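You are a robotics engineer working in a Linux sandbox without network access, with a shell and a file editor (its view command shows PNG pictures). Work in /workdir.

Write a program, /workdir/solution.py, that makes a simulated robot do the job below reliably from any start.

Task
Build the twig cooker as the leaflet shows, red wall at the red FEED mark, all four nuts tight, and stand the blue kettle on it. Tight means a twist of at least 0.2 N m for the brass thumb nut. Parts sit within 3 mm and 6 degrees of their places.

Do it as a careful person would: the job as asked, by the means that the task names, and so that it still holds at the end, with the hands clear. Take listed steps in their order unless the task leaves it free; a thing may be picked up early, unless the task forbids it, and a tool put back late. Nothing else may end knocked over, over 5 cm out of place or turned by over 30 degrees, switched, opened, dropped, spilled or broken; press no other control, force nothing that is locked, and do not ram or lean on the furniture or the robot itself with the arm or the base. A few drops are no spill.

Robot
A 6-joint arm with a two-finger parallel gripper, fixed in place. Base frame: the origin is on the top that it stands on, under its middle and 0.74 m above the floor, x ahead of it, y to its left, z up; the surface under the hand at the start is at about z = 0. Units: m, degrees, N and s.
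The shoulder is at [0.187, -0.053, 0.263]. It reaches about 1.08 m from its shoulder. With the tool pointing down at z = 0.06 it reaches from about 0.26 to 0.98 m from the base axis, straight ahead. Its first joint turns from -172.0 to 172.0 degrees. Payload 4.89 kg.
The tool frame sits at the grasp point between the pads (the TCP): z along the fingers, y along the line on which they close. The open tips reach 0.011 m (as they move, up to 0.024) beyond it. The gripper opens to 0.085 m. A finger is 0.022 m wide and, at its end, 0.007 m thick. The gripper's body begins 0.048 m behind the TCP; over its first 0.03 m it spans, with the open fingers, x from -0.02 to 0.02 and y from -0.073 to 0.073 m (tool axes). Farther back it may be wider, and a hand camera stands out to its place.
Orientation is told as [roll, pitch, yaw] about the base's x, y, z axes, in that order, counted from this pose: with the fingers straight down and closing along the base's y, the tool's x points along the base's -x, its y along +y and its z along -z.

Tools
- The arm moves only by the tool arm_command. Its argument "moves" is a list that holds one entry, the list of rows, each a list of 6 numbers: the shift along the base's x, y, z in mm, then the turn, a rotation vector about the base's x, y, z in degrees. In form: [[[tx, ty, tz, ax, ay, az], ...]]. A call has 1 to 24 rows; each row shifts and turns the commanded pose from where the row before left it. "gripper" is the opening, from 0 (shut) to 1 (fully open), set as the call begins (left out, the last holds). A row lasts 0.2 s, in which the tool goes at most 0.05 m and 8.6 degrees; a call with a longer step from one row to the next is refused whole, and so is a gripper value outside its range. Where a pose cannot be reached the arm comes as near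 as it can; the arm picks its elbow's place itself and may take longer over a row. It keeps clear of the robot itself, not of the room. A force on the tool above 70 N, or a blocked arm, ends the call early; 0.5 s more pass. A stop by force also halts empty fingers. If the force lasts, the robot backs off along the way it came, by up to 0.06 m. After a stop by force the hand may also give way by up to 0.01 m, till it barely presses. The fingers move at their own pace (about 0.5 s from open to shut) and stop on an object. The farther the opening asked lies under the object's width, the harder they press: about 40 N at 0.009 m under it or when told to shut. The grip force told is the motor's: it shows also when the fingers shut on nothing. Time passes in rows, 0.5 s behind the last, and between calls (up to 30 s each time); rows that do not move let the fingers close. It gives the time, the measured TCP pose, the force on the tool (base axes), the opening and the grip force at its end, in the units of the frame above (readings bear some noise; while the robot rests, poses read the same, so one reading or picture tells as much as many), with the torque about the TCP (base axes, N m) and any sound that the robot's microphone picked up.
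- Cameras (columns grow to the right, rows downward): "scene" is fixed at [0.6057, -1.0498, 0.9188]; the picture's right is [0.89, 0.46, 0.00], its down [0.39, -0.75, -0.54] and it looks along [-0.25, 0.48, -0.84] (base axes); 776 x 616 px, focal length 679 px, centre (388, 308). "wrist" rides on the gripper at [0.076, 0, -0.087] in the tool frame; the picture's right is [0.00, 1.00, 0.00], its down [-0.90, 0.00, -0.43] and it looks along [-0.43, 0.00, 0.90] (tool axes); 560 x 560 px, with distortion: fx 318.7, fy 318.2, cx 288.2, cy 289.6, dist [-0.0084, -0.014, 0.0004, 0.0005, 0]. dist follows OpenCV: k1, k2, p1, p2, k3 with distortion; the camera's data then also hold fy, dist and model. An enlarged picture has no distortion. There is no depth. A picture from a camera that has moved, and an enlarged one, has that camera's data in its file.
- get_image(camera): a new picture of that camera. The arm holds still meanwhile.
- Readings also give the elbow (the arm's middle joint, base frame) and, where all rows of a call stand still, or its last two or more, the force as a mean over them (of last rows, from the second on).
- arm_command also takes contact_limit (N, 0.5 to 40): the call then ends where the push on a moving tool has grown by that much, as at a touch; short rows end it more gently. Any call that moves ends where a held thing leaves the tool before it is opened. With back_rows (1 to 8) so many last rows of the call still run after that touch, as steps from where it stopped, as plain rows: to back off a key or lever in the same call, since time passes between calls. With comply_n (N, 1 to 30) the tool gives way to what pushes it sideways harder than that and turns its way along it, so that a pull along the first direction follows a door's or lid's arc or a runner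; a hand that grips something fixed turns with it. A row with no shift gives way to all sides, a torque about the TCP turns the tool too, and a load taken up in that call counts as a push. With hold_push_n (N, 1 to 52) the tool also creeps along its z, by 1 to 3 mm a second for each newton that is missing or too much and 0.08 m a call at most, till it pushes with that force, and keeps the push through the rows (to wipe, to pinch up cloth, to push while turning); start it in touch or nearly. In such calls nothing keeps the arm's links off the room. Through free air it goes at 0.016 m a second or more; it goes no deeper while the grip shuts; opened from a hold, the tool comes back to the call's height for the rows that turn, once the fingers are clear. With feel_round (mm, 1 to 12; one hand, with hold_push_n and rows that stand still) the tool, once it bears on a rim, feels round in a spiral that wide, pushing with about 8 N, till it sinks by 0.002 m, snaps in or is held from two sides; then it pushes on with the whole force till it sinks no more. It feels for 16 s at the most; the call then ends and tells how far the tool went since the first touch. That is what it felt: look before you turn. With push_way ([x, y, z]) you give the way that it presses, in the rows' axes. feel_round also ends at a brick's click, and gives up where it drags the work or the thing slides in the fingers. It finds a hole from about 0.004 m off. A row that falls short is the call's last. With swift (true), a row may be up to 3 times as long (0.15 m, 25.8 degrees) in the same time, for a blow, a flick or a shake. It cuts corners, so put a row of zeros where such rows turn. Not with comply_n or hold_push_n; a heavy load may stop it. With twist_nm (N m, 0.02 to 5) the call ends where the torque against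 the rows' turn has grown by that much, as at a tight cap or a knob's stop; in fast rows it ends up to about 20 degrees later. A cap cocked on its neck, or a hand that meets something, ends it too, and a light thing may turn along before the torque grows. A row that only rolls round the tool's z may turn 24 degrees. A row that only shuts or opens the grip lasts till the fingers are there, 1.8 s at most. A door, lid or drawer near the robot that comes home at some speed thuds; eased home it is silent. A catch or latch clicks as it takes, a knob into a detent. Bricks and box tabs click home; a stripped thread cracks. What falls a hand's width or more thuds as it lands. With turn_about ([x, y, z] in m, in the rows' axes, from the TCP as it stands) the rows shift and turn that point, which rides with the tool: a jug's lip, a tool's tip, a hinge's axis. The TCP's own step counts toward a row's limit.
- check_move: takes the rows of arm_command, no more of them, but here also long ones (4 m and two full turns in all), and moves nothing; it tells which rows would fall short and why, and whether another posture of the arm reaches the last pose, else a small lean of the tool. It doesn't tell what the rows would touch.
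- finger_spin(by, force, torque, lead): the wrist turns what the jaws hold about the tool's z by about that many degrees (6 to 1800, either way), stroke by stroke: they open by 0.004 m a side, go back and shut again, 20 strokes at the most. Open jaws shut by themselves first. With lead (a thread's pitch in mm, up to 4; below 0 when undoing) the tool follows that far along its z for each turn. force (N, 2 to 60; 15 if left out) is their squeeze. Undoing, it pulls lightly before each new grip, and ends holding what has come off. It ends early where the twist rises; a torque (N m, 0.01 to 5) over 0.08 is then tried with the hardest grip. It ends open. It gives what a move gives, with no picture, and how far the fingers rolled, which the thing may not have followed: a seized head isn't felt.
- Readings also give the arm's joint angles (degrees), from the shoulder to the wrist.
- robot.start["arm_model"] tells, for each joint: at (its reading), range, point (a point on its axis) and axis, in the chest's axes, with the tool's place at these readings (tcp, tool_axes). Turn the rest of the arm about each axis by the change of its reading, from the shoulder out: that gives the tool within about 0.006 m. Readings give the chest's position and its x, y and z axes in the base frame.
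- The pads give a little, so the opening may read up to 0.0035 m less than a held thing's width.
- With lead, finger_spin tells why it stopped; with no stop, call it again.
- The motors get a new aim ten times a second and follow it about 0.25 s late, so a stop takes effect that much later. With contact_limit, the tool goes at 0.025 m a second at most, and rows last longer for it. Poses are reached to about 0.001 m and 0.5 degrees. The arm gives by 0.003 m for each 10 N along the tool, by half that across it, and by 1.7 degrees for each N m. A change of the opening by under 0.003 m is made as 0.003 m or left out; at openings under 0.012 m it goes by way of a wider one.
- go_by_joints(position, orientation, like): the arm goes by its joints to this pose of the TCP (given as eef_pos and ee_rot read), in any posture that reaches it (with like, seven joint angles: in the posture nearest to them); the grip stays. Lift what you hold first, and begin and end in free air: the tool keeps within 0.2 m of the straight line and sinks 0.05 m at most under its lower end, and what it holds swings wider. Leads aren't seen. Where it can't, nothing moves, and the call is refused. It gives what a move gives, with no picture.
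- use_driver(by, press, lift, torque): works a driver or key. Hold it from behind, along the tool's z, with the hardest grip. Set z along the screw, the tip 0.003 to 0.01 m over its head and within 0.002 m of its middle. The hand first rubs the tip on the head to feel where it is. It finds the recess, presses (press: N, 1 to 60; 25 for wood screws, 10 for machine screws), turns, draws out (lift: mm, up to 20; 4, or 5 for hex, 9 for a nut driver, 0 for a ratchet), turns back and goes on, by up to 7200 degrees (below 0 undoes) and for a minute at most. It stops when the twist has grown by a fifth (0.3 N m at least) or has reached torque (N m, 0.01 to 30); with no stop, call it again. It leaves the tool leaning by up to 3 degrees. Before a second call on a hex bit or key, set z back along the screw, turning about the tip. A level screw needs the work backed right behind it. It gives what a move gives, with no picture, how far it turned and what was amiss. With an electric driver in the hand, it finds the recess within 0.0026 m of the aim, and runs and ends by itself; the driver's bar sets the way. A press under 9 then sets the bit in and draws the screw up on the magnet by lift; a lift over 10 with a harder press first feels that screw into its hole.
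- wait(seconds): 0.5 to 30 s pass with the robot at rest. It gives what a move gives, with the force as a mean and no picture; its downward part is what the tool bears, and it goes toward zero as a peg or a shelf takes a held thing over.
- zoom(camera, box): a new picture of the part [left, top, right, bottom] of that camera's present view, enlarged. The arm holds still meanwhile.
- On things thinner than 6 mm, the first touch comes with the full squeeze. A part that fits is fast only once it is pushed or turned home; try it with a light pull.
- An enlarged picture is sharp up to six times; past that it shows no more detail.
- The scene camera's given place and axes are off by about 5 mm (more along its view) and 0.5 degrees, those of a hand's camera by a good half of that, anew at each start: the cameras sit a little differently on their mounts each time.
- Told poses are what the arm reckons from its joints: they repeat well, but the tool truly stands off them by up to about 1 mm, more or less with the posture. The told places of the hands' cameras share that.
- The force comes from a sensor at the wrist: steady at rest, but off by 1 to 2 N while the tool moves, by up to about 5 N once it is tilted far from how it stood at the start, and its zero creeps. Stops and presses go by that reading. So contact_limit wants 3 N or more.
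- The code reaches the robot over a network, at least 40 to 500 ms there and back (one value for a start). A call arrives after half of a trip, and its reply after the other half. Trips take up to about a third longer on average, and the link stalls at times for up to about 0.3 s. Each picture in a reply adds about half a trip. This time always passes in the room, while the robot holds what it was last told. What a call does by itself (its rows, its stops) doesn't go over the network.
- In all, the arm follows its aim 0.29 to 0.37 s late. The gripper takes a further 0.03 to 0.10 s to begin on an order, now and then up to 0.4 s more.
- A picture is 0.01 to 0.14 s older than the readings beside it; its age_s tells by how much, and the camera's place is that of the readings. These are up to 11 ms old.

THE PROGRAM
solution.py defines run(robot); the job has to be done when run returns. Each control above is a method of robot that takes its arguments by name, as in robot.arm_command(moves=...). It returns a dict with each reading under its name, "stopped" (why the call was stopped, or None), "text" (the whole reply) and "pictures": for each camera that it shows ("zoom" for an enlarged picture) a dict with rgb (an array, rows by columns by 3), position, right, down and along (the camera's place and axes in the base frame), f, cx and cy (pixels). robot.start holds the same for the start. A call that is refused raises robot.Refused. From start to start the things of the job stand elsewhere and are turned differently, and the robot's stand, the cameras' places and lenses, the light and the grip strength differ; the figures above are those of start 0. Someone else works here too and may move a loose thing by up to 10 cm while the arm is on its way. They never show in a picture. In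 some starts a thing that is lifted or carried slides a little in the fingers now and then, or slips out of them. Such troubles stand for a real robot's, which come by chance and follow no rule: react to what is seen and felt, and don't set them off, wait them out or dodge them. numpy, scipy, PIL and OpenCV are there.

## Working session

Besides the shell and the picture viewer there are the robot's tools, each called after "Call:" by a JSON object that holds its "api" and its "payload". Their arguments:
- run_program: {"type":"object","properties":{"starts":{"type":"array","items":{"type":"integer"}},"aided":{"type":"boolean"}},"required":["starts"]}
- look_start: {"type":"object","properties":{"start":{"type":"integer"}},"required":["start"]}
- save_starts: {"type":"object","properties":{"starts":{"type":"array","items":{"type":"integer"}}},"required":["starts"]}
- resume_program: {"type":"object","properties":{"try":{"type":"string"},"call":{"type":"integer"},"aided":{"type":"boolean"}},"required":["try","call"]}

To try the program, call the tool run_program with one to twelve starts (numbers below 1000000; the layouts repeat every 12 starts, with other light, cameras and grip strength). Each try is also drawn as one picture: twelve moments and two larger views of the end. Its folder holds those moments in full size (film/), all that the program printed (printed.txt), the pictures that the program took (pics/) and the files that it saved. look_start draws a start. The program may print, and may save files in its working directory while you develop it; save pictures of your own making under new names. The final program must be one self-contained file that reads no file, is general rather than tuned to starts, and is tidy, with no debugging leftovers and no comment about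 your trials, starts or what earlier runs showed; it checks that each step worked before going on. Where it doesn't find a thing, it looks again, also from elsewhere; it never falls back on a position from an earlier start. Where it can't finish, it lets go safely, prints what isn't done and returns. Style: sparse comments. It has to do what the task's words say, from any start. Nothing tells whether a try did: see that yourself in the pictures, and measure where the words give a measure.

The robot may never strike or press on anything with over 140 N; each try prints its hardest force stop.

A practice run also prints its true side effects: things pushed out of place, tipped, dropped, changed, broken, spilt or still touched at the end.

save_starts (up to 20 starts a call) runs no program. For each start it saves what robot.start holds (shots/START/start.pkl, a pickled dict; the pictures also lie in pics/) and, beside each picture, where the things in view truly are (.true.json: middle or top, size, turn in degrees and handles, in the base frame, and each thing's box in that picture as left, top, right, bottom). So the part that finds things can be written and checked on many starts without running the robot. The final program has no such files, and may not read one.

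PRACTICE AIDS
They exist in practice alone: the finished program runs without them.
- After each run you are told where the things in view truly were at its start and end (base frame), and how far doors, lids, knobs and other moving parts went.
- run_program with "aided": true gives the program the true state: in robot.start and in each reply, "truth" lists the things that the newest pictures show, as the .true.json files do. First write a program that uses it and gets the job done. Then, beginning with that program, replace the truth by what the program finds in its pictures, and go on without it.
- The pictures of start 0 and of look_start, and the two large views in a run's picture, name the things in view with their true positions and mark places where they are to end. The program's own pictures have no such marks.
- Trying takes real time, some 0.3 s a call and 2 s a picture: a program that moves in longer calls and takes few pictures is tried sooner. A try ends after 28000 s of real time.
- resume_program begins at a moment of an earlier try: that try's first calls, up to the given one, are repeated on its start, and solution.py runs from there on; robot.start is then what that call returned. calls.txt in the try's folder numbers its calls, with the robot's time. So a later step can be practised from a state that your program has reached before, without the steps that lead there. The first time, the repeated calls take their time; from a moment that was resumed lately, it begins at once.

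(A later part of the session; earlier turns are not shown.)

```bash
cd /workdir && ls && ls dev src && wc -l src/*.py && cat src/e_z_job.py
```

```text
dev
mk.py
mkfinal.py
mont.py
pics
runs
shots
solution.py
src
src_v1
src_v2
src_v3
src_v4
src_v5
src_v6
src_v7
start0
v
dev:
base0.py
c1.py
creep.py
crop.py
cur.py
e1.py
e2.py
e3.py
e4.py
e5.py
ed.py
f1.py
final_1.py
final_2.py
final_3.py
fix0.npy
h_break.py
h_drop.py
h_nut.py
h_plate.py
h_pw.py
h_rack.py
h_shift.py
h_tr.py
inj.py
lg.py
m1.py
m2.py
m3.py
m4.py
m5.py
m6.py
m7.py
m8.py
m9.py
main.py
nz.py
off.py
ov.py
p1.py
pc.py
pcs.py
probe.py
pt.py
r1.py
sh.py
sm.py
sol_012.py
st.py
t1.py
t10.py
t11.py
t12.py
t13.py
t14.py
t2.py
t3.py
t4.py
t5.py
t6.py
t7.py
t8.py
t9.py
u1.py
v0.py
vis.py

src:
a_geo.py
b_models.py
c_search.py
c_vision.py
d_arm.py
dev.py
e_parts.py
e_z_job.py
z_run.py
  106 src/a_geo.py
  228 src/b_models.py
   54 src/c_search.py
  104 src/c_vision.py
  185 src/d_arm.py
   74 src/dev.py
  117 src/e_parts.py
  577 src/e_z_job.py
   14 src/z_run.py
 1459 total
# How far a pose may be off: x, y, z in metres, then the turns about them in degrees.
ON_TABLE = (0.005, 0.005, 0.0005, 0.01, 0.01, 3)
TUMBLED = (0.004, 0.004, 0.004, 6, 6, 0.01)
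IN_PLACE = (0.0015, 0.0015, 0.002, 0.3, 0.3, 1.5)
IN_HAND = (0.0015, 0.0006, 0.002, 1, 1.5, 0.3)
SHEET_IN_HAND = (0.0001, 0.0006, 0.005, 0.4, 0.01, 0.3)
SEEN = 0.5  # share of an outline that has to be met
TABLE = (0.65, 0.5)  # how far from the hearth things are sought
RACK = (0.008, 0.3)  # how far from the feed wall's slot the other sheets are sought
LEAFLET = 0.2  # how far behind the hearth's middle the leaflet may begin
CRAMPED = 1000  # cost of a pose in which the hand may touch something
THREAD, PITCH, SWING = 0.006, 0.001, 165  # a nut's way on its thread, its pitch, and half a stroke of the wrist


class Job:
    def __init__(self, robot):
        self.robot, self.arm = robot, Arm(robot)
        self.hearth = self.rack = None
        self.loose, self.built = [], []   # parts with their poses: in the base frame, and in the hearth's
        self.part = self.hold = None      # what the fingers hold, and its pose in the tool frame
        self.origin = self.place = None   # where that was taken, and where in the hearth's frame it goes
        self.tried = []                   # the grasps of this step so far
        self.seen = []                    # the parts as they were first found

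    def count(self, part):
        return sum(p is part for p, _ in self.built)

    def waiting(self, part):
        return [T for p, T in self.loose if p is part]

    def forget(self, part):
        self.loose = [(p, T) for p, T in self.loose if p is not part]

    def strike(self, P):
        self.loose = [(p, T) for p, T in self.loose if T is not P]

    # Finding things

    def past_cooker(self, view, parts=PARTS):
        for part, place in self.built:
            if part in parts:
                view = view.past(self.hearth @ place, part.boxes)
        return view.past(self.arm.at @ self.hold, self.part.boxes) if self.part else view

    def landmarks(self):
        """The outline by which the cooker is known at this stage, and the parts that may hide it."""
        if self.count(TOP_BAR):
            return screwed_edges, BARS
        return (closed_edges, (NUT, LOW_BAR)) if self.count(PLATE) else (hearth_edges, PARTS)

    def spot_hearth(self):
        """Finds the hearth from afar, with a hint from the scene camera where its last place is no help."""
        arm, H = self.arm, self.hearth
        model, period = (self.landmarks()[0], 90) if self.count(PLATE) else (base_edges, 360)
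        for tries, last in enumerate((0, 70, -70, 0, 110, -110)):
            if self.hearth is None or tries > 2:
                scene = View(self.robot.get_image(camera='scene')['pictures']['scene'])
                H = search([scene], base_edges, np.eye(4), (1, 1), 360, 1)[0][0]
            arm.travel(arm.sight(H[:3, 3] + UP * 0.04, 0.48 if self.part else 0.42, last), 0.38)
            view = self.past_cooker(arm.look(), ())
            T, share = fit([view], model, search([view], model, H, (0.15, 0.15), period, 1)[0][0], ON_TABLE, 0.006)
            tag(model.__name__, T, share, 'spot hearth')  # DEV
            if share > SEEN:
                self.hearth = T
                return
        raise Trouble('the hearth is not to be found')

    def measure_hearth(self):
        """Measures the bare hearth from several sides, and with it how the hand's camera sits."""
        arm, side = self.arm, np.sign(posture(self.arm.at)[2]) or 1
        self.spot_hearth()
        views, H = [], self.hearth
        sights = (0, 0.42, 0), (100, 0.3, 0), (100, 0.27, 20), (0, 0.25, 0), (-100, 0.27, 20), (-100, 0.33, -15)
        for last, distance, tip in sights:
            arm.travel(arm.sight(H[:3, 3] + UP * 0.04, distance, last * side, tip), 0)
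            views.append(arm.look(apply(H, filled(HEARTH_BOXES * 1.2, 1))))
        H, share, mount = fit(views, hearth_edges, H, (0.01, 0.01, 0.001, 0.05, 0.05, 3), 0.008, np.eye(4))
        tag('hearth', H, share, show(mount))  # DEV
        if share < 0.75:
            raise Trouble('the views of the hearth do not agree')
        self.hearth, arm.mount = H, mount

    def refit_hearth(self):
        """Whether the hearth is still about where it was; follows it if it has crept."""
        model, hiding = self.landmarks()
        view = self.past_cooker(self.arm.look(), hiding)
        if len(view.outline(model, self.hearth)) < 12:
            return True
        H, share = fit([view], model, self.hearth, (0.0015, 0.0015, 0.0002, 0.01, 0.01, 0.5), 0.003)
        tag(model.__name__, H, share, 'hearth ' + show(inv(self.hearth) @ H))  # DEV
        if share > SEEN:
            self.hearth = H
        return share > SEEN

    def spot(self, views, part, area, half, period, count, lies=None, least=0.65):
        """The best places of a part in these pictures, as it waits or as it may lie."""
        area, found, kept = pose(*area[:2, 3], 0, yaw_of(area)), [], []
        for A in lies or [pose(z=part.rest)]:
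            model = posed(part.outline(A), A)
            for T, score in search(views, model, area, half, period, count + 4 + self.count(part)):
                T, share = fit(views, model, T, ON_TABLE, 0.006)
                T, share = fit(views, part.fallen, T @ A, TUMBLED, 0.005) if has_fallen(A) else (T @ A, share)
                leans = has_fallen(A) and part is WALL and share > 0.72  # its top edge would pass for an upright wall
                found.append((share + score / 2 + leans, share, T))
        for _, share, T in sorted(found, key=lambda f: -f[0]):
            log('spot', part.name, show(T), round(share, 2), round(_, 2))  # DEV
            x, y, z = middle = part.middle(T)
            taken = any(p.covers(A, middle) for p, A in self.loose + [(part, A) for A in kept])
            edge_of_stand = part.unseen and x < STAND[0, 1, 0] + 0.01 and abs(y) < STAND[0, 1, 1] + 0.01
            in_cooker = norm(middle[:2] - self.hearth[:2, 3]) < 0.095 and z < PLATE_TOP
            if share > least and not (taken or edge_of_stand or in_cooker):
                kept.append(T)
        return kept[:count]

    def tour(self, sights, height, points=None):
        """Pictures from those of the sights that the arm can reach."""
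        views = []
        for sight in sights:
            try:
                T = self.arm.sight(*sight)
            except Trouble:
                continue
            self.arm.travel(T, height)
            views.append(self.past_cooker(self.arm.look(points)))
        return views

    def spot_in_rack(self, views, part, count):
        """Walls or bars in the slots of the rack, which gets a closer look if some are missing."""
        found = self.spot(views, part, self.rack, RACK, 8, count)
        if len(found) < count:
            views = []
            for y in (-0.1, 0.1):
                half = apply(self.rack, filled(block(0.06, 0.07, 0, part.boxes[0, 1, 2], y=y), 1))
                views += self.tour([(half.mean(0) + self.rack[:3, 1] * k, 0.33) for k in (-0.04, 0.04)], 0.3, half)
            found = max(found, self.spot(views, part, self.rack, RACK, 8, count, least=0.8), key=len)
        return found

    def survey(self, y, distance):
        """Finds all the parts that wait to be fitted."""
        self.loose = []
        views = self.tour([(apply(self.hearth, (x, y, 0)), distance) for x in (0.38, 0.15, -0.15, -0.38)], 0.3)
        for kind in KINDS:
            wanted, found = [p for p in kind for _ in range(p.count - self.count(p))], []
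            if wanted and self.rack is not None and kind in ((WALL,), BARS):
                found = self.spot_in_rack(views, kind[0], len(wanted))
            if wanted and not found and (self.rack is None or kind[0] is not WALL):
                least = 0.85 if kind is BARS else 0.65
                found = self.spot(views, kind[0], self.hearth, TABLE, kind[0].period, len(wanted), least=least)
            if found and kind[0] is FEED_WALL:
                self.rack = found[0]
            self.loose += zip(wanted, found)
        self.seen = max(self.seen, list(self.loose), key=len)
        return views

    def examine(self, part, P):
        """Looks closely round P, from three sides, for a part that may have fallen."""
        middle, side = part.middle(P), np.sign(posture(self.arm.at)[2]) or 1
        self.loose = [(p, T) for p, T in self.loose if not (T is P or p is part and p.covers(T, middle))]
        if apply(inv(self.hearth), middle)[1] > LEAFLET:
            return False
        views = self.tour([(middle, 0.35, last * side, 10) for last in (100, 0, -100)], 0.26,
                          middle + filled(block(0.08, 0.08, -0.01, 0.03), 1))
        found = self.spot(views, part, pose(*middle), (0.07, 0.07), 360, 1, part.lies)
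        log('NOTE examined', part.name, [round(tilt_of(T)) for T in found])  # DEV
        [tag(part.outline(T).__name__, T) for T in found]  # DEV
        self.loose += [(part, T) for T in found]
        return bool(found)

    def nearest(self, part):
        """The next part of that kind. A leaning wall comes first, other fallen parts come last."""
        if not self.loose:
            self.survey(-0.07, 0.47)
        if part.lies and self.origin is not None:
            self.examine(part, self.origin)
        for y, distance in ((-0.07, 0.47), (-0.2, 0.4), (0.1, 0.44)):
            if not self.waiting(part):
                views = self.survey(y, distance)
                if part.lies and len(self.waiting(part)) < part.count - self.count(part):
                    any(self.examine(part, T) for T in self.spot(views, part, self.hearth, TABLE, 360, 3, part.lies))
        if not self.waiting(part):
            raise Trouble(f'the {part.name} is not to be found')
        return min(self.waiting(part), key=lambda T: (has_fallen(T) != (part is WALL), norm(T[:2, 3])))

    def recheck(self, part, spread, slack=0):
        """Looks whether the part is still there, and just where. A sheet may be off lengthwise by slack."""
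        P, flat = self.origin, pose(*part.middle(self.origin))
        view = self.arm.look(None if has_fallen(P) else np.vstack([part.points(P @ pose(x)) for x in (-slack, slack)]))
        in_cooker = apart(P, self.hearth) < 0.1 and not part.unseen
        model = posed(part.held if in_cooker and not has_fallen(P) else part.outline(P), inv(flat) @ P)
        T, share = fit([view], model, flat, spread, 1.3 * spread[0])
        if slack and share < 0.95:
            fits = [fit([view], model, moved(T, P[:3, 0] * x), spread, 0.006) for x in np.linspace(-slack, slack, 9)]
            T, share = max(fits, key=lambda f: f[1] * len(view.outline(model, f[0])) - 100 * apart(f[0], T))
        tag(part.outline(P).__name__, T @ inv(flat) @ P, share)  # DEV
        flipped = (part is NUT and not has_fallen(P)
                   and fit([view], part.fallen, P @ UPSIDE_DOWN, spread, 0.006)[1] > share - 0.2)
        if share < SEEN or flipped:
            self.forget(part)
            raise Trouble(f'the {part.name} is not where it was')
        self.strike(P)
        self.origin = T @ inv(flat) @ P
        self.loose.append((part, self.origin))
        return view

    def refit_hold(self):
        """Measures how the part sits in the fingers, where it may have slid down; gives how far it has moved."""
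        part, old, tool = self.part, self.hold, self.arm.at
        view = self.arm.look(np.vstack([part.points(moved(tool @ old, -UP * sink)) for sink in (0, 0.025)]))

        def best(starts):
            fits = [fit([view], posed(part.held, old), T, SHEET_IN_HAND if part.unseen else IN_HAND) for T in starts]
            costs = [3 * norm((T - tool)[:3, 3]) + 0.01 * norm(turn_between(tool, T)) - share for T, share in fits]
            return fits[np.argmin(costs)]

        slid = [moved(tool, -UP * sink) for sink in np.arange(0, 0.026, 0.012 if part.unseen else 0.004)]
        T, share = best([T @ pose(y=y) for T in slid for y in (0, 0.001, -0.001)])
        if share < 0.7 and not part.unseen:
            log('first', share, show(inv(tool) @ T))  # DEV
            T, share = best([T @ pose(x, pitch=pitch) for T in [T] + slid[:5]
                             for x in (0, 0.004, -0.004) for pitch in (0, 4, -4, 8, -8)])
        hold = inv(tool) @ T @ old
        unclear = [0, 2] if part.unseen else [1] if part is PAN else []  # the ways that the camera tells poorly
        hold[unclear, 3] = old[unclear, 3]
        tag(part.held.__name__, tool @ hold, share, 'in hand ' + show(inv(tool) @ T))  # DEV
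        if share < SEEN:
            raise Trouble(f'the {part.name} is not in the fingers as it should be')
        self.hold = hold
        return norm((hold - old)[:3, 3])

    # Taking and carrying

    def cooker(self):
        return apply(self.hearth, np.vstack([filled(HEARTH_BOXES)] + [p.points(T) for p, T in self.built]))

    def obstacles(self, part, P):
        """Points that fill all that stands round the part at P."""
        things = [p.points(T) for p, T in self.loose if T is not P]
        if has_fallen(P) or not len(part.holder):
            things += [apply(T, filled(p.holder)) for p, T in self.seen if len(p.holder)]
        return np.vstack([self.cooker(), filled(STAND), *things])

    def effort(self, part, tool, points, margin):
        """What it costs to bring the open hand there, by its lean, its lack of room and the twist of the wrist."""
        opening, joints = part.width + 0.016, wrist_joints(tool)
        if tool[2, 2] > -0.45 or not (in_reach(tool) and in_reach(moved(tool, UP * 0.14))):
            return np.inf
        if apply(tool, filled(hand_boxes(opening), 1))[:, 2].min() < 0 or joints[:, 2].min() < 0.08:
            return np.inf
        room = min(clearance(tool, opening, points), norm(points - joints[:, None], axis=2).min() - 0.07)
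        _, y, z = apply(inv(self.hearth), joints).T
        behind = np.minimum(y - LEAFLET - 0.15 * z, 0.4 - z).max()
        return ((1 + tool[2, 2]) * 30 + max(0, margin - room) * 2000 + CRAMPED * (room < 0) + max(0, behind) * 200
< truncated lines 360-390 >
...   return top - min((points @ A[2, :3]).min() for A in (T, self.arm.at))

    def hover(self, part, T):
        self.tried.append(T)
        height = max(self.safe_height(T), T[2, 3] + 0.04)
        self.arm.travel(moved(T, UP * (height - T[2, 3])), height, gripper=(part.width + 0.016) / 0.085)

    def grasp(self, part, G):
        arm, closing = self.arm, (self.origin @ G)[:3, 1]
        back = UP - closing * closing[2]
        arm.go(moved(self.origin @ G, back / norm(back) * 0.03), 0.005, contact_limit=6)
        self.recheck(part, ON_TABLE)
        arm.go(self.origin @ G, 0.005, contact_limit=6)
        self.recheck(part, (0.002, 0.002, 0.0005, 0.01, 0.01, 1))
        arm.grip(0)
        if not part.between(arm.width):
            raise Trouble(f'the fingers missed the {part.name}')
        log('hold vs nominal', show(inv(arm.at) @ self.origin @ G), 'grip', arm.reply['gripper_force'], arm.width)  # DEV
        self.strike(self.origin)
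        del self.tried[-1]
        self.part, self.hold = part, inv(G)
        self.hold[[0, 2], 3] = (inv(arm.at) @ self.origin)[[0, 2], 3]
        self.lift()

    def take(self, part, places):
        self.place = None
        self.origin = self.nearest(part)
        if has_fallen(self.origin) and part in BARS:
            return self.take_flat(part, places)
        if has_fallen(self.origin):
            (self.stand_up if part is WALL else self.turn_up)(part)
            raise Trouble(f'the {part.name} had fallen over')
        G, self.place = self.plan(part, self.origin, places)
        self.hover(part, self.origin @ G)
        view = self.recheck(part, ON_TABLE, 0.032 if part.unseen else 0)
        if part is LOW_BAR and notch(view, self.origin, 0, 0.024) < 0.25:
            self.loose = [(BARS[p is TOP_BAR] if p in BARS else p, T) for p, T in self.loose]
            self.origin = None
            raise Trouble('this is the other bar')
        self.grasp(part, G)
        self.refit_hold()

    def lift(self):
        """Lifts the part, first drawing it out if it stands under the robot's stand."""
        points = self.part.points(self.origin)
        out = STAND[0, 1, 0] + 0.012 - points[abs(points[:, 1]) < STAND[0, 1, 1] + 0.01, 0].min(initial=1)
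        if out > 0:
            self.arm.move(UP * 0.004, 0.002)
            self.arm.move((out, 0, 0), 0.005)
            self.origin = moved(self.origin, (out, 0, 0))
        self.arm.move(UP * 0.04, 0.005)

    def let_go(self, part):
        arm = self.arm
        arm.grip(part.width + 0.016)
        self.part = None
        arm.go(moved(arm.at, UP * max(0.06, self.safe_height(arm.at) - arm.at[2, 3])))

    def set_down(self, P):
        arm, part = self.arm, self.part
        T = moved(P @ inv(self.hold), UP * (0.025 + part.unseen))
        arm.travel(T, self.safe_height(T))
        arm.shift(-UP * (0.03 + part.unseen), 0.001, contact_limit=4)
        self.origin = P
        self.let_go(part)

    # Fallen parts

    def free_spots(self, around):
        """Roomy spots of the table, between places where things have stood."""
        places = np.array([p.middle(T)[:2] for p, T in self.seen] + [self.hearth[:2, 3]])
        spots, kept = (places[:, None] + places).reshape(-1, 2) / 2, []
        room = KDTree(around[:, :2]).query(spots)[0]
        for i in np.argsort(-room):
            if room[i] > 0.03 and all(norm(spots[i] - other) > 0.06 for other in kept):
                kept.append(spots[i])
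        return kept[:6]

    def turn_up(self, part):
        """Sets a fallen part down on a free spot: upright, or else lying so that the next grasp can stand it up."""
        around = self.obstacles(part, self.origin)
        tree, righting = KDTree(around), [A @ G for A in part.alike for G in part.turning if G[2, 2] < -0.5]
        goals = [pose(*spot, 0.002, yaw) @ A for spot in self.free_spots(around) for yaw in range(0, 360, 30)
                 for A in (pose(), part.lies[0])]
        goals = [(45 + min(self.effort(part, T @ G, around, 0.012) for G in righting) if has_fallen(T) else 0, T)
                 for T in goals if tree.query(part.points(T))[0].min() > 0.02]
        picks = [(cost, G, A) for A in part.alike for cost, G in self.picks(part, self.origin @ A, part.turning)]
        options = [(cost + self.effort(part, T @ G, around, 0.02) + ahead, A @ G, T @ inv(A))
                   for cost, G, A in sorted(picks, key=lambda pick: pick[0])[:24] for ahead, T in goals]
        G, goal = self.best(part, options, CRAMPED + 150)
        self.hover(part, self.origin @ G)
        self.grasp(part, G)
        self.set_down(goal)

    def stand_up(self, part):
        """Sweeps a leaning wall upright by its top edge, so that it drops back into its slot."""
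        arm, P, edge = self.arm, self.origin, (0, 0, 0.099)
        lean, upright = np.degrees(np.arctan2(P[2, 1], P[2, 2])), pose(*P[:3, 3], yaw_of(P))
        T = upright @ self.best(part, self.picks(part, upright, part.grasps))[0]
        tips = apply(T, [(0.011, 0, 0.024), (-0.011, 0, 0.024)])
        T = moved(T, UP * (apply(upright, edge)[2] - 0.006 - tips[:, 2].min()))
        path = [moved(T, apply(upright @ pose(roll=lean * k), edge) - apply(upright, edge))
                for k in np.linspace(1, -0.04, 7)]
        self.hover(part, path[0])
        arm.go(path[0], 0.005, contact_limit=6)
        for T in path:
            arm.go(moved(T, upright[:3, 1] * np.sign(lean) * 0.008), 0.005, contact_limit=8)
        self.strike(P)
        self.origin = upright
        self.let_go(part)

    def take_flat(self, part, places):
        """Lays a flat bar across the front nuts, its upper edge outward, and takes it by its faces from there."""
        arm, shelf, fold = self.arm, pose(0, -ROD - 0.003, NUT_TOP), pose(roll=-30)
        self.strike(self.origin)
        self.origin = self.origin @ inv(FLAT)
        self.origin[2, 3] = max(0, self.origin[2, 3])
        arm.travel(arm.sight(self.origin[:3, 3], 0.25), 0.26)
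        view = self.recheck(FLAT_BAR, ON_TABLE)
        self.strike(self.origin)
        if (notch(view, self.origin, -0.006, 0.003) > notch(view, self.origin, 0.006, 0.003)) != (part is LOW_BAR):
            self.origin = self.origin @ pose(yaw=180)
        if apart(self.origin, self.hearth @ shelf) > 0.008 or norm(turn_between(self.origin, self.hearth)) > 8:
            G, _ = self.plan(FLAT_BAR, self.origin, [shelf])
            self.hover(FLAT_BAR, self.origin @ G)
            self.grasp(FLAT_BAR, G)
            self.set_down(self.hearth @ shelf)
            raise Trouble(f'the {part.name} had fallen over')
        self.origin = self.origin @ FLAT
        G, self.place = self.plan(part, self.origin @ fold, places)
        self.hover(part, self.origin @ fold @ G)
        arm.grip(0.033)
        self.grasp(part, fold @ G)  # the closing fingers tip it up
        self.origin, self.hold = self.origin @ fold, self.hold @ fold

    # Placing

    def tool_for(self, above):
        return moved(self.hearth @ self.place @ inv(self.hold), UP * above)

    def above(self):
        return (self.arm.at @ self.hold - self.hearth @ self.place)[2, 3]

    def aim(self, entry):
        arm, over = self.arm, entry + 0.005 + self.part.unseen
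        for tries in range(2):
            if tries:
                self.spot_hearth()
            T = self.tool_for(over + 0.025)
            arm.travel(T, self.safe_height(T))
            self.refit_hold()
            if self.refit_hearth():
                break
        if self.part is NUT:
            rod = apply(self.hearth @ self.place, filled(block(0.02, 0.02, 0, 0.05), 1))
            view = self.past_cooker(arm.look(rod), [NUT])
            H, share = fit([view], rod_edges, self.hearth, (0.001, 0.001, 0.0002, 0.01, 0.01, 0.01), 0.002)
            tag('rod_edges', H, share, 'hearth ' + show(inv(self.hearth) @ H))  # DEV
            self.hearth = H if share > SEEN else self.hearth
        for _ in range(2):
            arm.line_up(self.tool_for(over), self.hold[:3, 3], 0.0003)
            if self.refit_hold() < 0.0012:
                break

    def lower(self, entry):
        """Lowers the part till it bears, feeling for the way in at a rim. Tells whether it is surely home."""
        arm, part = self.arm, self.part
        seat = THREAD if part is NUT else 0
        leeway = 0.0008 if part is PLATE else 0.0025 + (0.002 if part in BARS else part.unseen)
        stopped = arm.shift(-UP * (self.above() - max(entry - 0.008, seat)), 0.0008, contact_limit=4)
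        for tries in range(3):
            if not stopped and self.above() > seat + 0.008 + part.unseen:
                stopped = arm.shift(-UP * (self.above() - seat - 0.004 - part.unseen), 0.004, contact_limit=8)
            stopped = stopped or arm.shift(-UP * (self.above() - seat + 0.008), 0.001, contact_limit=6)
            log('bottom', show(inv(self.hearth) @ arm.at @ self.hold))  # DEV
            if not part.between(arm.width):
                raise Trouble(f'the {part.name} has left the fingers')
            if self.above() > seat + 0.0025 and not part.unseen:
                self.refit_hold()
            if self.above() < seat + leeway or tries == 2:
                break
            arm.send([np.zeros(6)] * 3, hold_push_n=6, feel_round=2 if part.unseen else 3, push_way=[0, 0, -1])
            if norm(turn_between(arm.at, self.tool_for(0))) > 4:
                raise Trouble(f'the {part.name} has turned the hand')
            stopped = None
        if self.above() > seat + 0.0025 + part.unseen:
            raise Trouble(f'the {part.name} does not go in')
        return self.above() < seat + 0.0025

    def inspect(self, part, sure):
        """Where the part sits and whether that is its place. In doubt, it turns the camera to other sides."""
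        arm, place, views = self.arm, self.hearth @ self.place, []
        model, middle = part.edges if part.unseen else part.held, (0, 0, part.boxes[0, 1, 2])
        seat, way = THREAD if part is NUT else 0, -np.sign(posture(arm.at)[2] + 1e-6)
        for tries in range(3):
            if tries:
                arm.roll(70 * way, pace=8)
            views.append(self.past_cooker(arm.look(part.points(place))))
            starts = [moved(place, UP * (seat + up)) for up in ((0, 0.005, -0.005, 0.01) if tries else (0,))]
            fits = [fit(views, model, T, IN_PLACE) for T in starts]
            T, share = max(fits, key=lambda f: f[1] - 10 * abs((f[0] - starts[0])[2, 3]))
            off = apply(T, middle) - apply(starts[0], middle)
            tag(model.__name__, T, share, 'placed ' + show(inv(place) @ T))  # DEV
            hangs = part is PLATE and (part.points(T) - part.points(place))[:, 2].max() > 0.0018  # caught on a rod
            good = share > SEEN and norm(off[:2]) < 0.0025 and off[2] < 0.0035 and not hangs
            if good and (sure or tries):
                break
            log('NOTE second look')  # DEV
        return T if share > SEEN else None, good

    def screw(self, N):
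        """Runs the nut down in strokes of the wrist, then tightens it."""
        arm, seat, opening = self.arm, self.hearth @ self.place, (NUT.width + 0.011) / 0.085
        T = pose(*N[:3, 3], yaw_of(arm.at)) @ NUT.grasps[0]
        arm.go(moved(T, UP * 0.03), gripper=opening)
        arm.go(T, 0.005, contact_limit=6)
        for _ in range(12):
            arm.roll(-SWING - posture(arm.at)[2], gripper=opening)
            N, share = fit([arm.look(NUT.points(N))], nut_edges, N, (0.002, 0.002, 0.003, 0.01, 0.01, 0.01))
            tag('nut_edges', N, share, 'placed ' + show(inv(self.hearth) @ N) + ' tool ' + show(inv(arm.at) @ N))  # DEV
            if share < SEEN or apart(N, seat) > 0.004:
                raise Trouble('the nut is not on its rod')
            off = (N @ NUT.grasps[0] - arm.at)[:3, 3]
            stopped = arm.roll(2 * SWING, first=off * 0.7, sink=PITCH * SWING / 180, gripper=0, twist_nm=0.22)
            if stopped and N[2, 3] < seat[2, 3] + 0.0012:
                break
        if N[2, 3] > seat[2, 3] + 0.0012:
            raise Trouble('the nut does not run down')
        for twist, pace in ((0.3, 4), (0.3, 10), (0.25, 10), (0.22, 10)):
            arm.roll(-60 - posture(arm.at)[2], gripper=opening)
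            if 'torque grew' in (arm.roll(60, pace=pace, gripper=0, twist_nm=twist) or ''):
                self.let_go(NUT)
                return
        raise Trouble('the nut does not come tight')

    def accept(self, part, sure):
        """Checks the part in its place, and screws it down if it is a nut."""
        T, good = self.inspect(part, sure)
        self.strike(self.origin)
        if not good:
            self.forget(part)
            self.place = None
            if T is not None:
                self.loose, self.origin = self.loose + [(part, T)], None
            raise Trouble(f'the {part.name} is not in its place')
        if part is NUT:
            self.screw(T)
        self.built.append((part, self.place))

    def install(self, part, place, entry):
        if self.part is None and self.place is not None and apart(self.arm.at, self.hearth @ self.place) < 0.08:
            return self.accept(part, False)
        if self.part and self.place is None:
            self.set_down(self.origin)
        if self.part is None:
            self.take(part, [pose(*place) @ pose(yaw=turn) for turn in np.arange(0, 360, max(part.period, 30))])
        self.aim(entry)
        sure = self.lower(entry)
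        self.let_go(part)
        self.accept(part, sure)

    # When a step does not work

    def back_off(self):
        arm = self.arm
        if self.part and not self.part.between(arm.width):
            self.loose.append((self.part, self.origin))
            self.part = None
        if not self.part and arm.reply['gripper_force'] > 5:
            arm.grip(arm.width + 0.016)
        arm.shift(UP * max(0.02, self.safe_height(arm.at) - arm.at[2, 3]), 0.01)

    def persist(self, action, *arguments):
        self.origin, self.place, self.tried = None, None, []
        for left in reversed(range(20)):
            try:
                return action(*arguments)
            except (Trouble, self.robot.Refused) as trouble:
                log('TROUBLE', trouble)  # DEV
                print(f'{trouble}; trying again' if left else trouble)
                self.back_off()
                self.arm.look()  # DEV
                log('truth', [(t['name'], t['centre'], t['yaw'], t['tilt']) for t in TRUTH if t['tilt'] or arguments and arguments[0].name.split()[-1] in t['name']])  # DEV
                if len(self.tried) == 2 and not self.part:
                    self.loose = []
        raise Trouble('giving up')

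    def withdraw(self):
        """Sets down what is still held where it was taken, and takes the hand clear."""
        arm = self.arm
        if self.part:
            self.set_down(self.origin)
        arm.shift(UP * max(0, 0.38 - arm.at[2, 3]), 0.03)
```

```bash
cd /workdir && sed -n 228,275p src/e_z_job.py && cat src/e_parts.py src/z_run.py dev/main.py dev/h_drop.py mk.py mkfinal.py
```

```text
        return norm((hold - old)[:3, 3])

    # Taking and carrying

    def cooker(self):
        return apply(self.hearth, np.vstack([filled(HEARTH_BOXES)] + [p.points(T) for p, T in self.built]))

    def obstacles(self, part, P):
        """Points that fill all that stands round the part at P."""
        things = [p.points(T) for p, T in self.loose if T is not P]
        if has_fallen(P) or not len(part.holder):
            things += [apply(T, filled(p.holder)) for p, T in self.seen if len(p.holder)]
        return np.vstack([self.cooker(), filled(STAND), *things])

    def effort(self, part, tool, points, margin):
        """What it costs to bring the open hand there, by its lean, its lack of room and the twist of the wrist."""
        opening, joints = part.width + 0.016, wrist_joints(tool)
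        if tool[2, 2] > -0.45 or not (in_reach(tool) and in_reach(moved(tool, UP * 0.14))):
            return np.inf
        if apply(tool, filled(hand_boxes(opening), 1))[:, 2].min() < 0 or joints[:, 2].min() < 0.08:
            return np.inf
        room = min(clearance(tool, opening, points), norm(points - joints[:, None], axis=2).min() - 0.07)
        _, y, z = apply(inv(self.hearth), joints).T
        behind = np.minimum(y - LEAFLET - 0.15 * z, 0.4 - z).max()
        return ((1 + tool[2, 2]) * 30 + max(0, margin - room) * 2000 + CRAMPED * (room < 0) + max(0, behind) * 200
                + abs(posture(tool)[2]) / 200)

    def picks(self, part, P, grasps):
        """The grasps that the arm can bring to the part at P, each with its cost."""
        around = self.obstacles(part, self.origin)
        for G in grasps:
            again = sum(apart(T, P @ G) < 0.005 and norm(turn_between(T, P @ G)) < 12 for T in self.tried)
            cost = self.effort(part, P @ G, around, 0.012) + 10 * again
            if cost < np.inf:
                yield cost, G

    def best(self, part, options, limit=np.inf):
        cost, *choice = min(options, key=lambda option: option[0], default=[np.inf])
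        if cost >= limit:
            self.forget(part)
            raise Trouble(f'the {part.name} is out of reach')
        log('plan', part.name, round(cost, 2), *map(show, choice))  # DEV
        return choice

    def plan(self, part, P, places):
        """The grasp, and the one of the equal places, that the arm reaches with most room and least lean."""
        cooker = self.cooker()
        return self.best(part, [(cost + self.effort(part, self.hearth @ place @ G, cooker, 0.008), G, place)
@dataclass(eq=False)
class Part:
    name: str
    count: int
    edges: object          # outline where it waits
    held: object           # outline in the fingers and in its place
    rest: float            # height of its underside where it waits
    period: float          # turn that leaves it looking the same
    boxes: np.ndarray
    width: float           # between the pads
    grasps: list
    unseen: float = 0      # how far it may slide in the fingers without the camera telling
    holder: tuple = ()     # boxes of what it waits in
    fallen: object = None  # outline when it has fallen over
    lies: tuple = ()       # its poses over a spot of the table after a fall
    alike: tuple = ()      # turns that leave it lying the same
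    turning: tuple = ()    # grasps that turn it up again

    def between(self, width):
        return abs(width - self.width) < 0.0015 + self.width / 8

    def points(self, T):
        return apply(T, filled(self.boxes))

    def middle(self, T):
        return apply(T, self.boxes[0].mean(0))

    def covers(self, T, point):
        low, high = self.boxes[0]
        return (abs(apply(inv(T), point) - (low + high) / 2) < np.maximum((high - low) / 2, (0.015, 0.015, 0.1))).all()

    def outline(self, T):
        return self.fallen if has_fallen(T) else self.edges


def grasps(spots, z, depth, leans=(0, 10, -10, 20, -20), rolls=(0,)):
    """Tool poses in a part's frame with the point (x, y, z) that deep between the pads; spots hold x, y and yaw."""
    return [pose(x, y, z, yaw, 0, roll) @ pose(pitch=-lean) @ DOWN @ pose(z=depth - 0.024)
            for x, y, yaw in spots for lean in leans for roll in rolls]


def across(step, x=0.0):
    return [(x, 0, yaw) for yaw in range(0, 360, step)]


def along_rim(radius, bearings):
    return [(*pose(yaw=a)[:2, 0] * radius, a + side) for a in bearings for side in (90, -90)]


def slot(height):
    """The rack round a sheet: its base and a pair of ribs."""
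    return np.r_[block(0.049, 0.02, -0.01, 0), block(0.035, 0.0095, 0, height)]


POST = Part('post', 4, post_edges, held_post_edges, 0.012, 90, block(0.01, 0.01, 0, 0.1), 0.02,
            grasps(across(90), 0.085, 0.016, (0, 8, -8, 16, -16, 22, 28, 34, 40)),
            holder=np.r_[block(0.025, 0.025, -0.012, 0), block(0.003, 0.003, 0, 0.028)], fallen=fallen_post_edges,
            lies=[pose(z=z, pitch=-90) @ pose(z=-0.05) for z in (0.01, 0.022)] + [pose(), pose(z=0.012)],
            alike=[pose(), pose(z=0.1, roll=180)],
            turning=(grasps(across(180), 0.08, 0.001, (45, -45, 52, -52, 58, -58))
                     + grasps(across(180), 0.05, 0.004, (75, -75, 90, -90))))
PAN = Part('ash pan', 1, pan_edges, pan_rim_edges, 0, 10, block(0.055, 0.055, 0, 0.024), 0.003,
           grasps(along_rim(0.056, range(0, 360, 15)), 0.016, 0.009, (0, 12, -12)))
GRATE = Part('grate', 1, grate_edges, grate_edges, 0, 180,
             np.r_[block(0.055, 0.055, 0, 0.009), block(0.014, 0.014, 0.009, 0.027)], 0.028,
             grasps(across(15), 0.02, 0.007))
WALL = Part('vented wall', 3, wall_edges, held_wall_edges, 0.01, 180, block(0.058, 0.001, 0, 0.099), 0.002,
            grasps(across(180), 0.085, 0.014, (0, 10, -10, 20, -20, 30, -30)), 0.025,
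            holder=slot(0.021), fallen=fallen_wall_edges,
            lies=[pose(z=0.072, roll=34) @ pose(z=-0.0495), pose(z=0.01)])
FEED_WALL = Part('feed wall', 1, feed_wall_edges, held_wall_edges, 0.01, 180, WALL.boxes, 0.002,
                 WALL.grasps, 0.025, WALL.holder)
PLATE = Part('top plate', 1, plate_edges, near_plate_edges, 0, 90,
             np.r_[block(0.078, 0.078, 0, 0.003), block(0.044, 0.044, 0.003, 0.019)], 0.0055,
             grasps(along_rim(0.0438, range(45, 360, 90)), 0.012, 0.007, (0, 10, -10)))
UPSIDE_DOWN = pose(z=0.018, pitch=180)
NUT = Part('nut', 4, nut_edges, nut_edges, 0, 10, block(0.012, 0.012, 0, 0.0175), 0.025,
           grasps(across(15), 0.012, 0.007, (0,)) + grasps(across(30), 0.012, 0.005, (14, -14))
           + grasps(across(30), 0.012, 0.002, (28, -28)),
           fallen=fallen_nut_edges,
           lies=[pose(z=0.012, pitch=-90) @ pose(z=-0.011), pose(z=0.0048, pitch=-53), UPSIDE_DOWN,
                 pose(), pose(z=0.01)],
           alike=[pose(yaw=yaw) for yaw in range(0, 180, 30)],
           turning=(grasps(across(180), 0.013, 0.002, (28, -28, 38, -38, 45, -45, 52, -52))
                    + grasps(across(180), 0.013, 0.004, (75, -75, 90, -90))
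                    + [G @ pose(0.01) for G in grasps(across(180), 0.014, 0.003, (123,))]))
FLAT = pose(y=0.012, z=0.0015, roll=90)  # a bar's pose when it lies on a face
LOW_BAR = Part('bar with its notch up', 1, bar_edges, held_bar_edges, 0.01, 180, block(0.06, 0.0015, 0, 0.024), 0.003,
               grasps(across(180), 0.018, 0.006, (0, 10, -10)), 0.013,
               holder=slot(0.008), fallen=posed(flat_bar_edges, inv(FLAT)),
               lies=[pose(z=z) @ FLAT for z in (0, 0.01, 0.018, NUT_TOP)] + [pose(), pose(z=0.01)])
TOP_BAR = replace(LOW_BAR, name='bar with its notch down',
                  grasps=grasps([(-0.021, 0, 180), (0.021, 0, 0)], 0.018, 0.006, (0, 10, -10)))
FLAT_BAR = Part('fallen bar', 0, flat_bar_edges, flat_bar_edges, 0, 360, block(0.06, 0.012, 0, 0.003), 0.024,
                grasps([spot for x in np.linspace(-0.05, 0.05, 7) for spot in across(180, x)], 0, 0.0015, (0,)))
KETTLE = Part('kettle', 1, kettle_edges, kettle_edges, 0, 360,
              np.r_[block(0.05, 0.05, 0, 0.06), block(0.045, 0.007, 0.06, 0.119),
                    block(0.012, 0.007, 0.03, 0.062, 0.062)], 0.014,
              grasps(across(180), 0.112, 0.016, (0, 10, -10, 20, -20, 30, -30), (0, 12, -12, 24, -24)))
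BARS = (TOP_BAR, LOW_BAR)
# In the order of the search: parts that could pass for another one come before it.
KINDS = [(KETTLE,), (GRATE,), (PLATE,), (PAN,), (POST,), (FEED_WALL,), (WALL,), (NUT,), BARS]
PARTS = [part for kind in KINDS for part in kind]

HEARTH_BOXES = np.vstack([block(0.088, 0.099, 0, FLOOR, y=-0.011)]
                         + [block(0.003, 0.003, FLOOR, ROD_TOP, x, y) for x, y in RODS])
STAND = block(0.05, 0.215, 0.068, 0.102, 0.102)  # the front of the robot's own stand

# The leaflet's steps: the part, its place in the hearth's frame (x, y, z, yaw), and how deep it goes in.
STEPS = ([(POST, (x, y, FLOOR, 0), ROD_TOP - FLOOR) for x, y in RODS]
         + [(PAN, (0, 0, FLOOR, 0), 0), (GRATE, (0, 0, FLOOR + 0.018, 0), 0.007)]
         + [(WALL, (x, y, FLOOR, yaw), 0.1) for x, y, yaw in ((0, ROD, 0), (-ROD, 0, 90), (ROD, 0, 90))]
         + [(FEED_WALL, (0, -ROD, FLOOR, 0), 0.1), (PLATE, (0, 0, POST_TOP, 0), ROD_TOP - POST_TOP)]
         + [(NUT, (x, y, PLATE_TOP, 0), ROD_TOP - PLATE_TOP) for x, y in RODS]
         + [(LOW_BAR, (0, 0, 0.1225, 0), 0.008), (TOP_BAR, (0, 0, 0.1225, 90), 0.024), (KETTLE, (0, 0, 0.1465, 0), 0)])


def run(robot):
    job = Job(robot)
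    try:
        job.arm.rise(0.38)
        job.persist(job.measure_hearth)
        for step in STEPS:
            job.persist(job.install, *step)
        print('The cooker is built and the kettle stands on it.')
    except Exception as trouble:
        print(f'{trouble}. Not done:', ', '.join(part.name for part, _, _ in STEPS[len(job.built):]))
    try:
        job.withdraw()
    except (Trouble, robot.Refused) as trouble:
        print(f'Could not withdraw: {trouble}')
def run(robot):
    import traceback
    robot = Counted(robot)
    try:
        job = Job(robot)
        first = 0
        if RESUME:
            first, s = RESUME[0], pickle.loads(base64.b64decode(RESUME[1]))
            by = {p.name: p for p in PARTS}
            CALLS[0], job.arm.mount, job.hearth = s['call'], s['mount'], s['hearth']
            job.rack = s.get('rack')
            job.seen = [(by[n], T) for n, T in s.get('seen', [])]
            job.loose, job.built = ([(by[n], T) for n, T in s[k]] for k in ('loose', 'built'))
        else:
            job.arm.rise(0.38)
            job.persist(job.measure_hearth)
        HACK(job)
        for k in range(first, LAST):
            checkpoint(job, k)
            job.persist(job.install, *STEPS[k])
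        checkpoint(job, LAST)
        AFTER(job)
    except Exception:
        log(traceback.format_exc())
        print(traceback.format_exc()[-120:])
    try:
        job.withdraw()
        job.arm.look()
        log('END', show(job.hearth), [(t['name'], t['centre'], t['yaw'], t['tilt']) for t in TRUTH])
    except Exception:
        log(traceback.format_exc())
    dump()


def HACK(job):
    pass


def AFTER(job):
    pass


def HACK(job):
    arm = job.arm
    rng = np.random.default_rng(int(abs(job.robot.start['eef_pos'][0]) * 1e4))
    order = [0, 1, 2, 3, 6, 7, 8, 9, 15, 16, 4, 5, 10, 17, 11, 12]
    job.nearest(POST)
    waiting = list(job.loose)
    for k in order:
        part, place, entry = STEPS[k]
        places = [pose(*place) @ pose(yaw=turn) for turn in np.arange(0, 360, max(part.period, 30))]
        try:
            job.loose, job.tried = list(waiting), []
            if not any(p is part for p, _ in waiting):
                continue
            i = job.nearest(part)
            del waiting[i]
            if part in BARS:
                job.loose[i] = TOP_BAR, job.loose[i][1]
                job.loose = [job.loose[i]] + [x for x in job.loose if x[0] not in BARS]
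                part = TOP_BAR
            job.take(part, places)
            T = job.tool_for(entry + 0.03 + part.unseen)
            top, mode = job.safe_height(T), rng.random()
            opening = (part.width + 0.004) / 0.085
            if mode < 0.6:
                h = rng.uniform(0, top - arm.at[2, 3] - 0.03)
                arm.shift(UP * h, 0.03)
                arm.shift(UP * (top - arm.at[2, 3]), 0.02, gripper=opening)
                how = f'rise {h + 0.04:.3f}'
            else:
                arm.go(raised(arm.at, top))
                rows = arm.rows_to(raised(T, top), 0.035)
                n = int(rng.integers(0, 3))
                if n:
                    arm.send(rows[:n])
                arm.send(rows[n:n + 5], gripper=opening)
                how = f'carry {n}'
            job.part = None
            arm.grip(0.05)
            o = job.origin
            arm.travel(arm.sight(o[:3, 3], 0.4), 0.3)
            arm.look()
            key = part.name.split()[-1] if part not in BARS else 'bar'
            log('DROP', part.name, how, 'from', o[:3, 3].round(3), 'shot', len(SHOTS) - 1, [(t['centre'], t['yaw'], t['tilt']) for t in TRUTH if key in t['name']])
        except (Trouble, job.robot.Refused) as trouble:
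            log('DROP failed', part.name, trouble)
            job.back_off()
            if job.part:
                job.withdraw()
    log('FINAL SURVEY', len(SHOTS))
    job.survey(-0.07, 0.47)
    job.survey(-0.2, 0.4)
"""mk.py LAST [RUN K]: development build; HACK=name adds dev/h_name.py"""
import sys,glob,pickle,base64,os
src=''.join(open(f).read() for f in ['src/a_geo.py','src/dev.py','src/b_models.py','src/c_vision.py','src/c_search.py','src/d_arm.py']+sorted(glob.glob('src/e_*.py')))
open('dev/cur.py','w').write(src)
if len(sys.argv)>1:
    res=None
    if len(sys.argv)>2:
        run=glob.glob(f'runs/{sys.argv[2]}*')[0]; k=int(sys.argv[3]); b=pickle.load(open(run+'/states.pkl','rb'))[k]
        res=(k,base64.b64encode(b).decode()); print(run,'call',pickle.loads(b)['call'])
    hack=open(f"dev/h_{os.environ['HACK']}.py").read() if 'HACK' in os.environ else ''
    open('solution.py','w').write(src+f'RESUME, LAST = {res!r}, {sys.argv[1]}\n'+open('dev/main.py').read()+hack)
"""Clean build of solution.py from src/."""
import re
parts=[]
for name in 'a_geo b_models c_vision c_search d_arm e_parts e_z_job z_run'.split():
    parts.append(''.join(l for l in open(f'src/{name}.py') if not l.rstrip().endswith('# DEV')).strip('\n'))
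open('solution.py','w').write('\n\n\n'.join(parts)+'\n')
```

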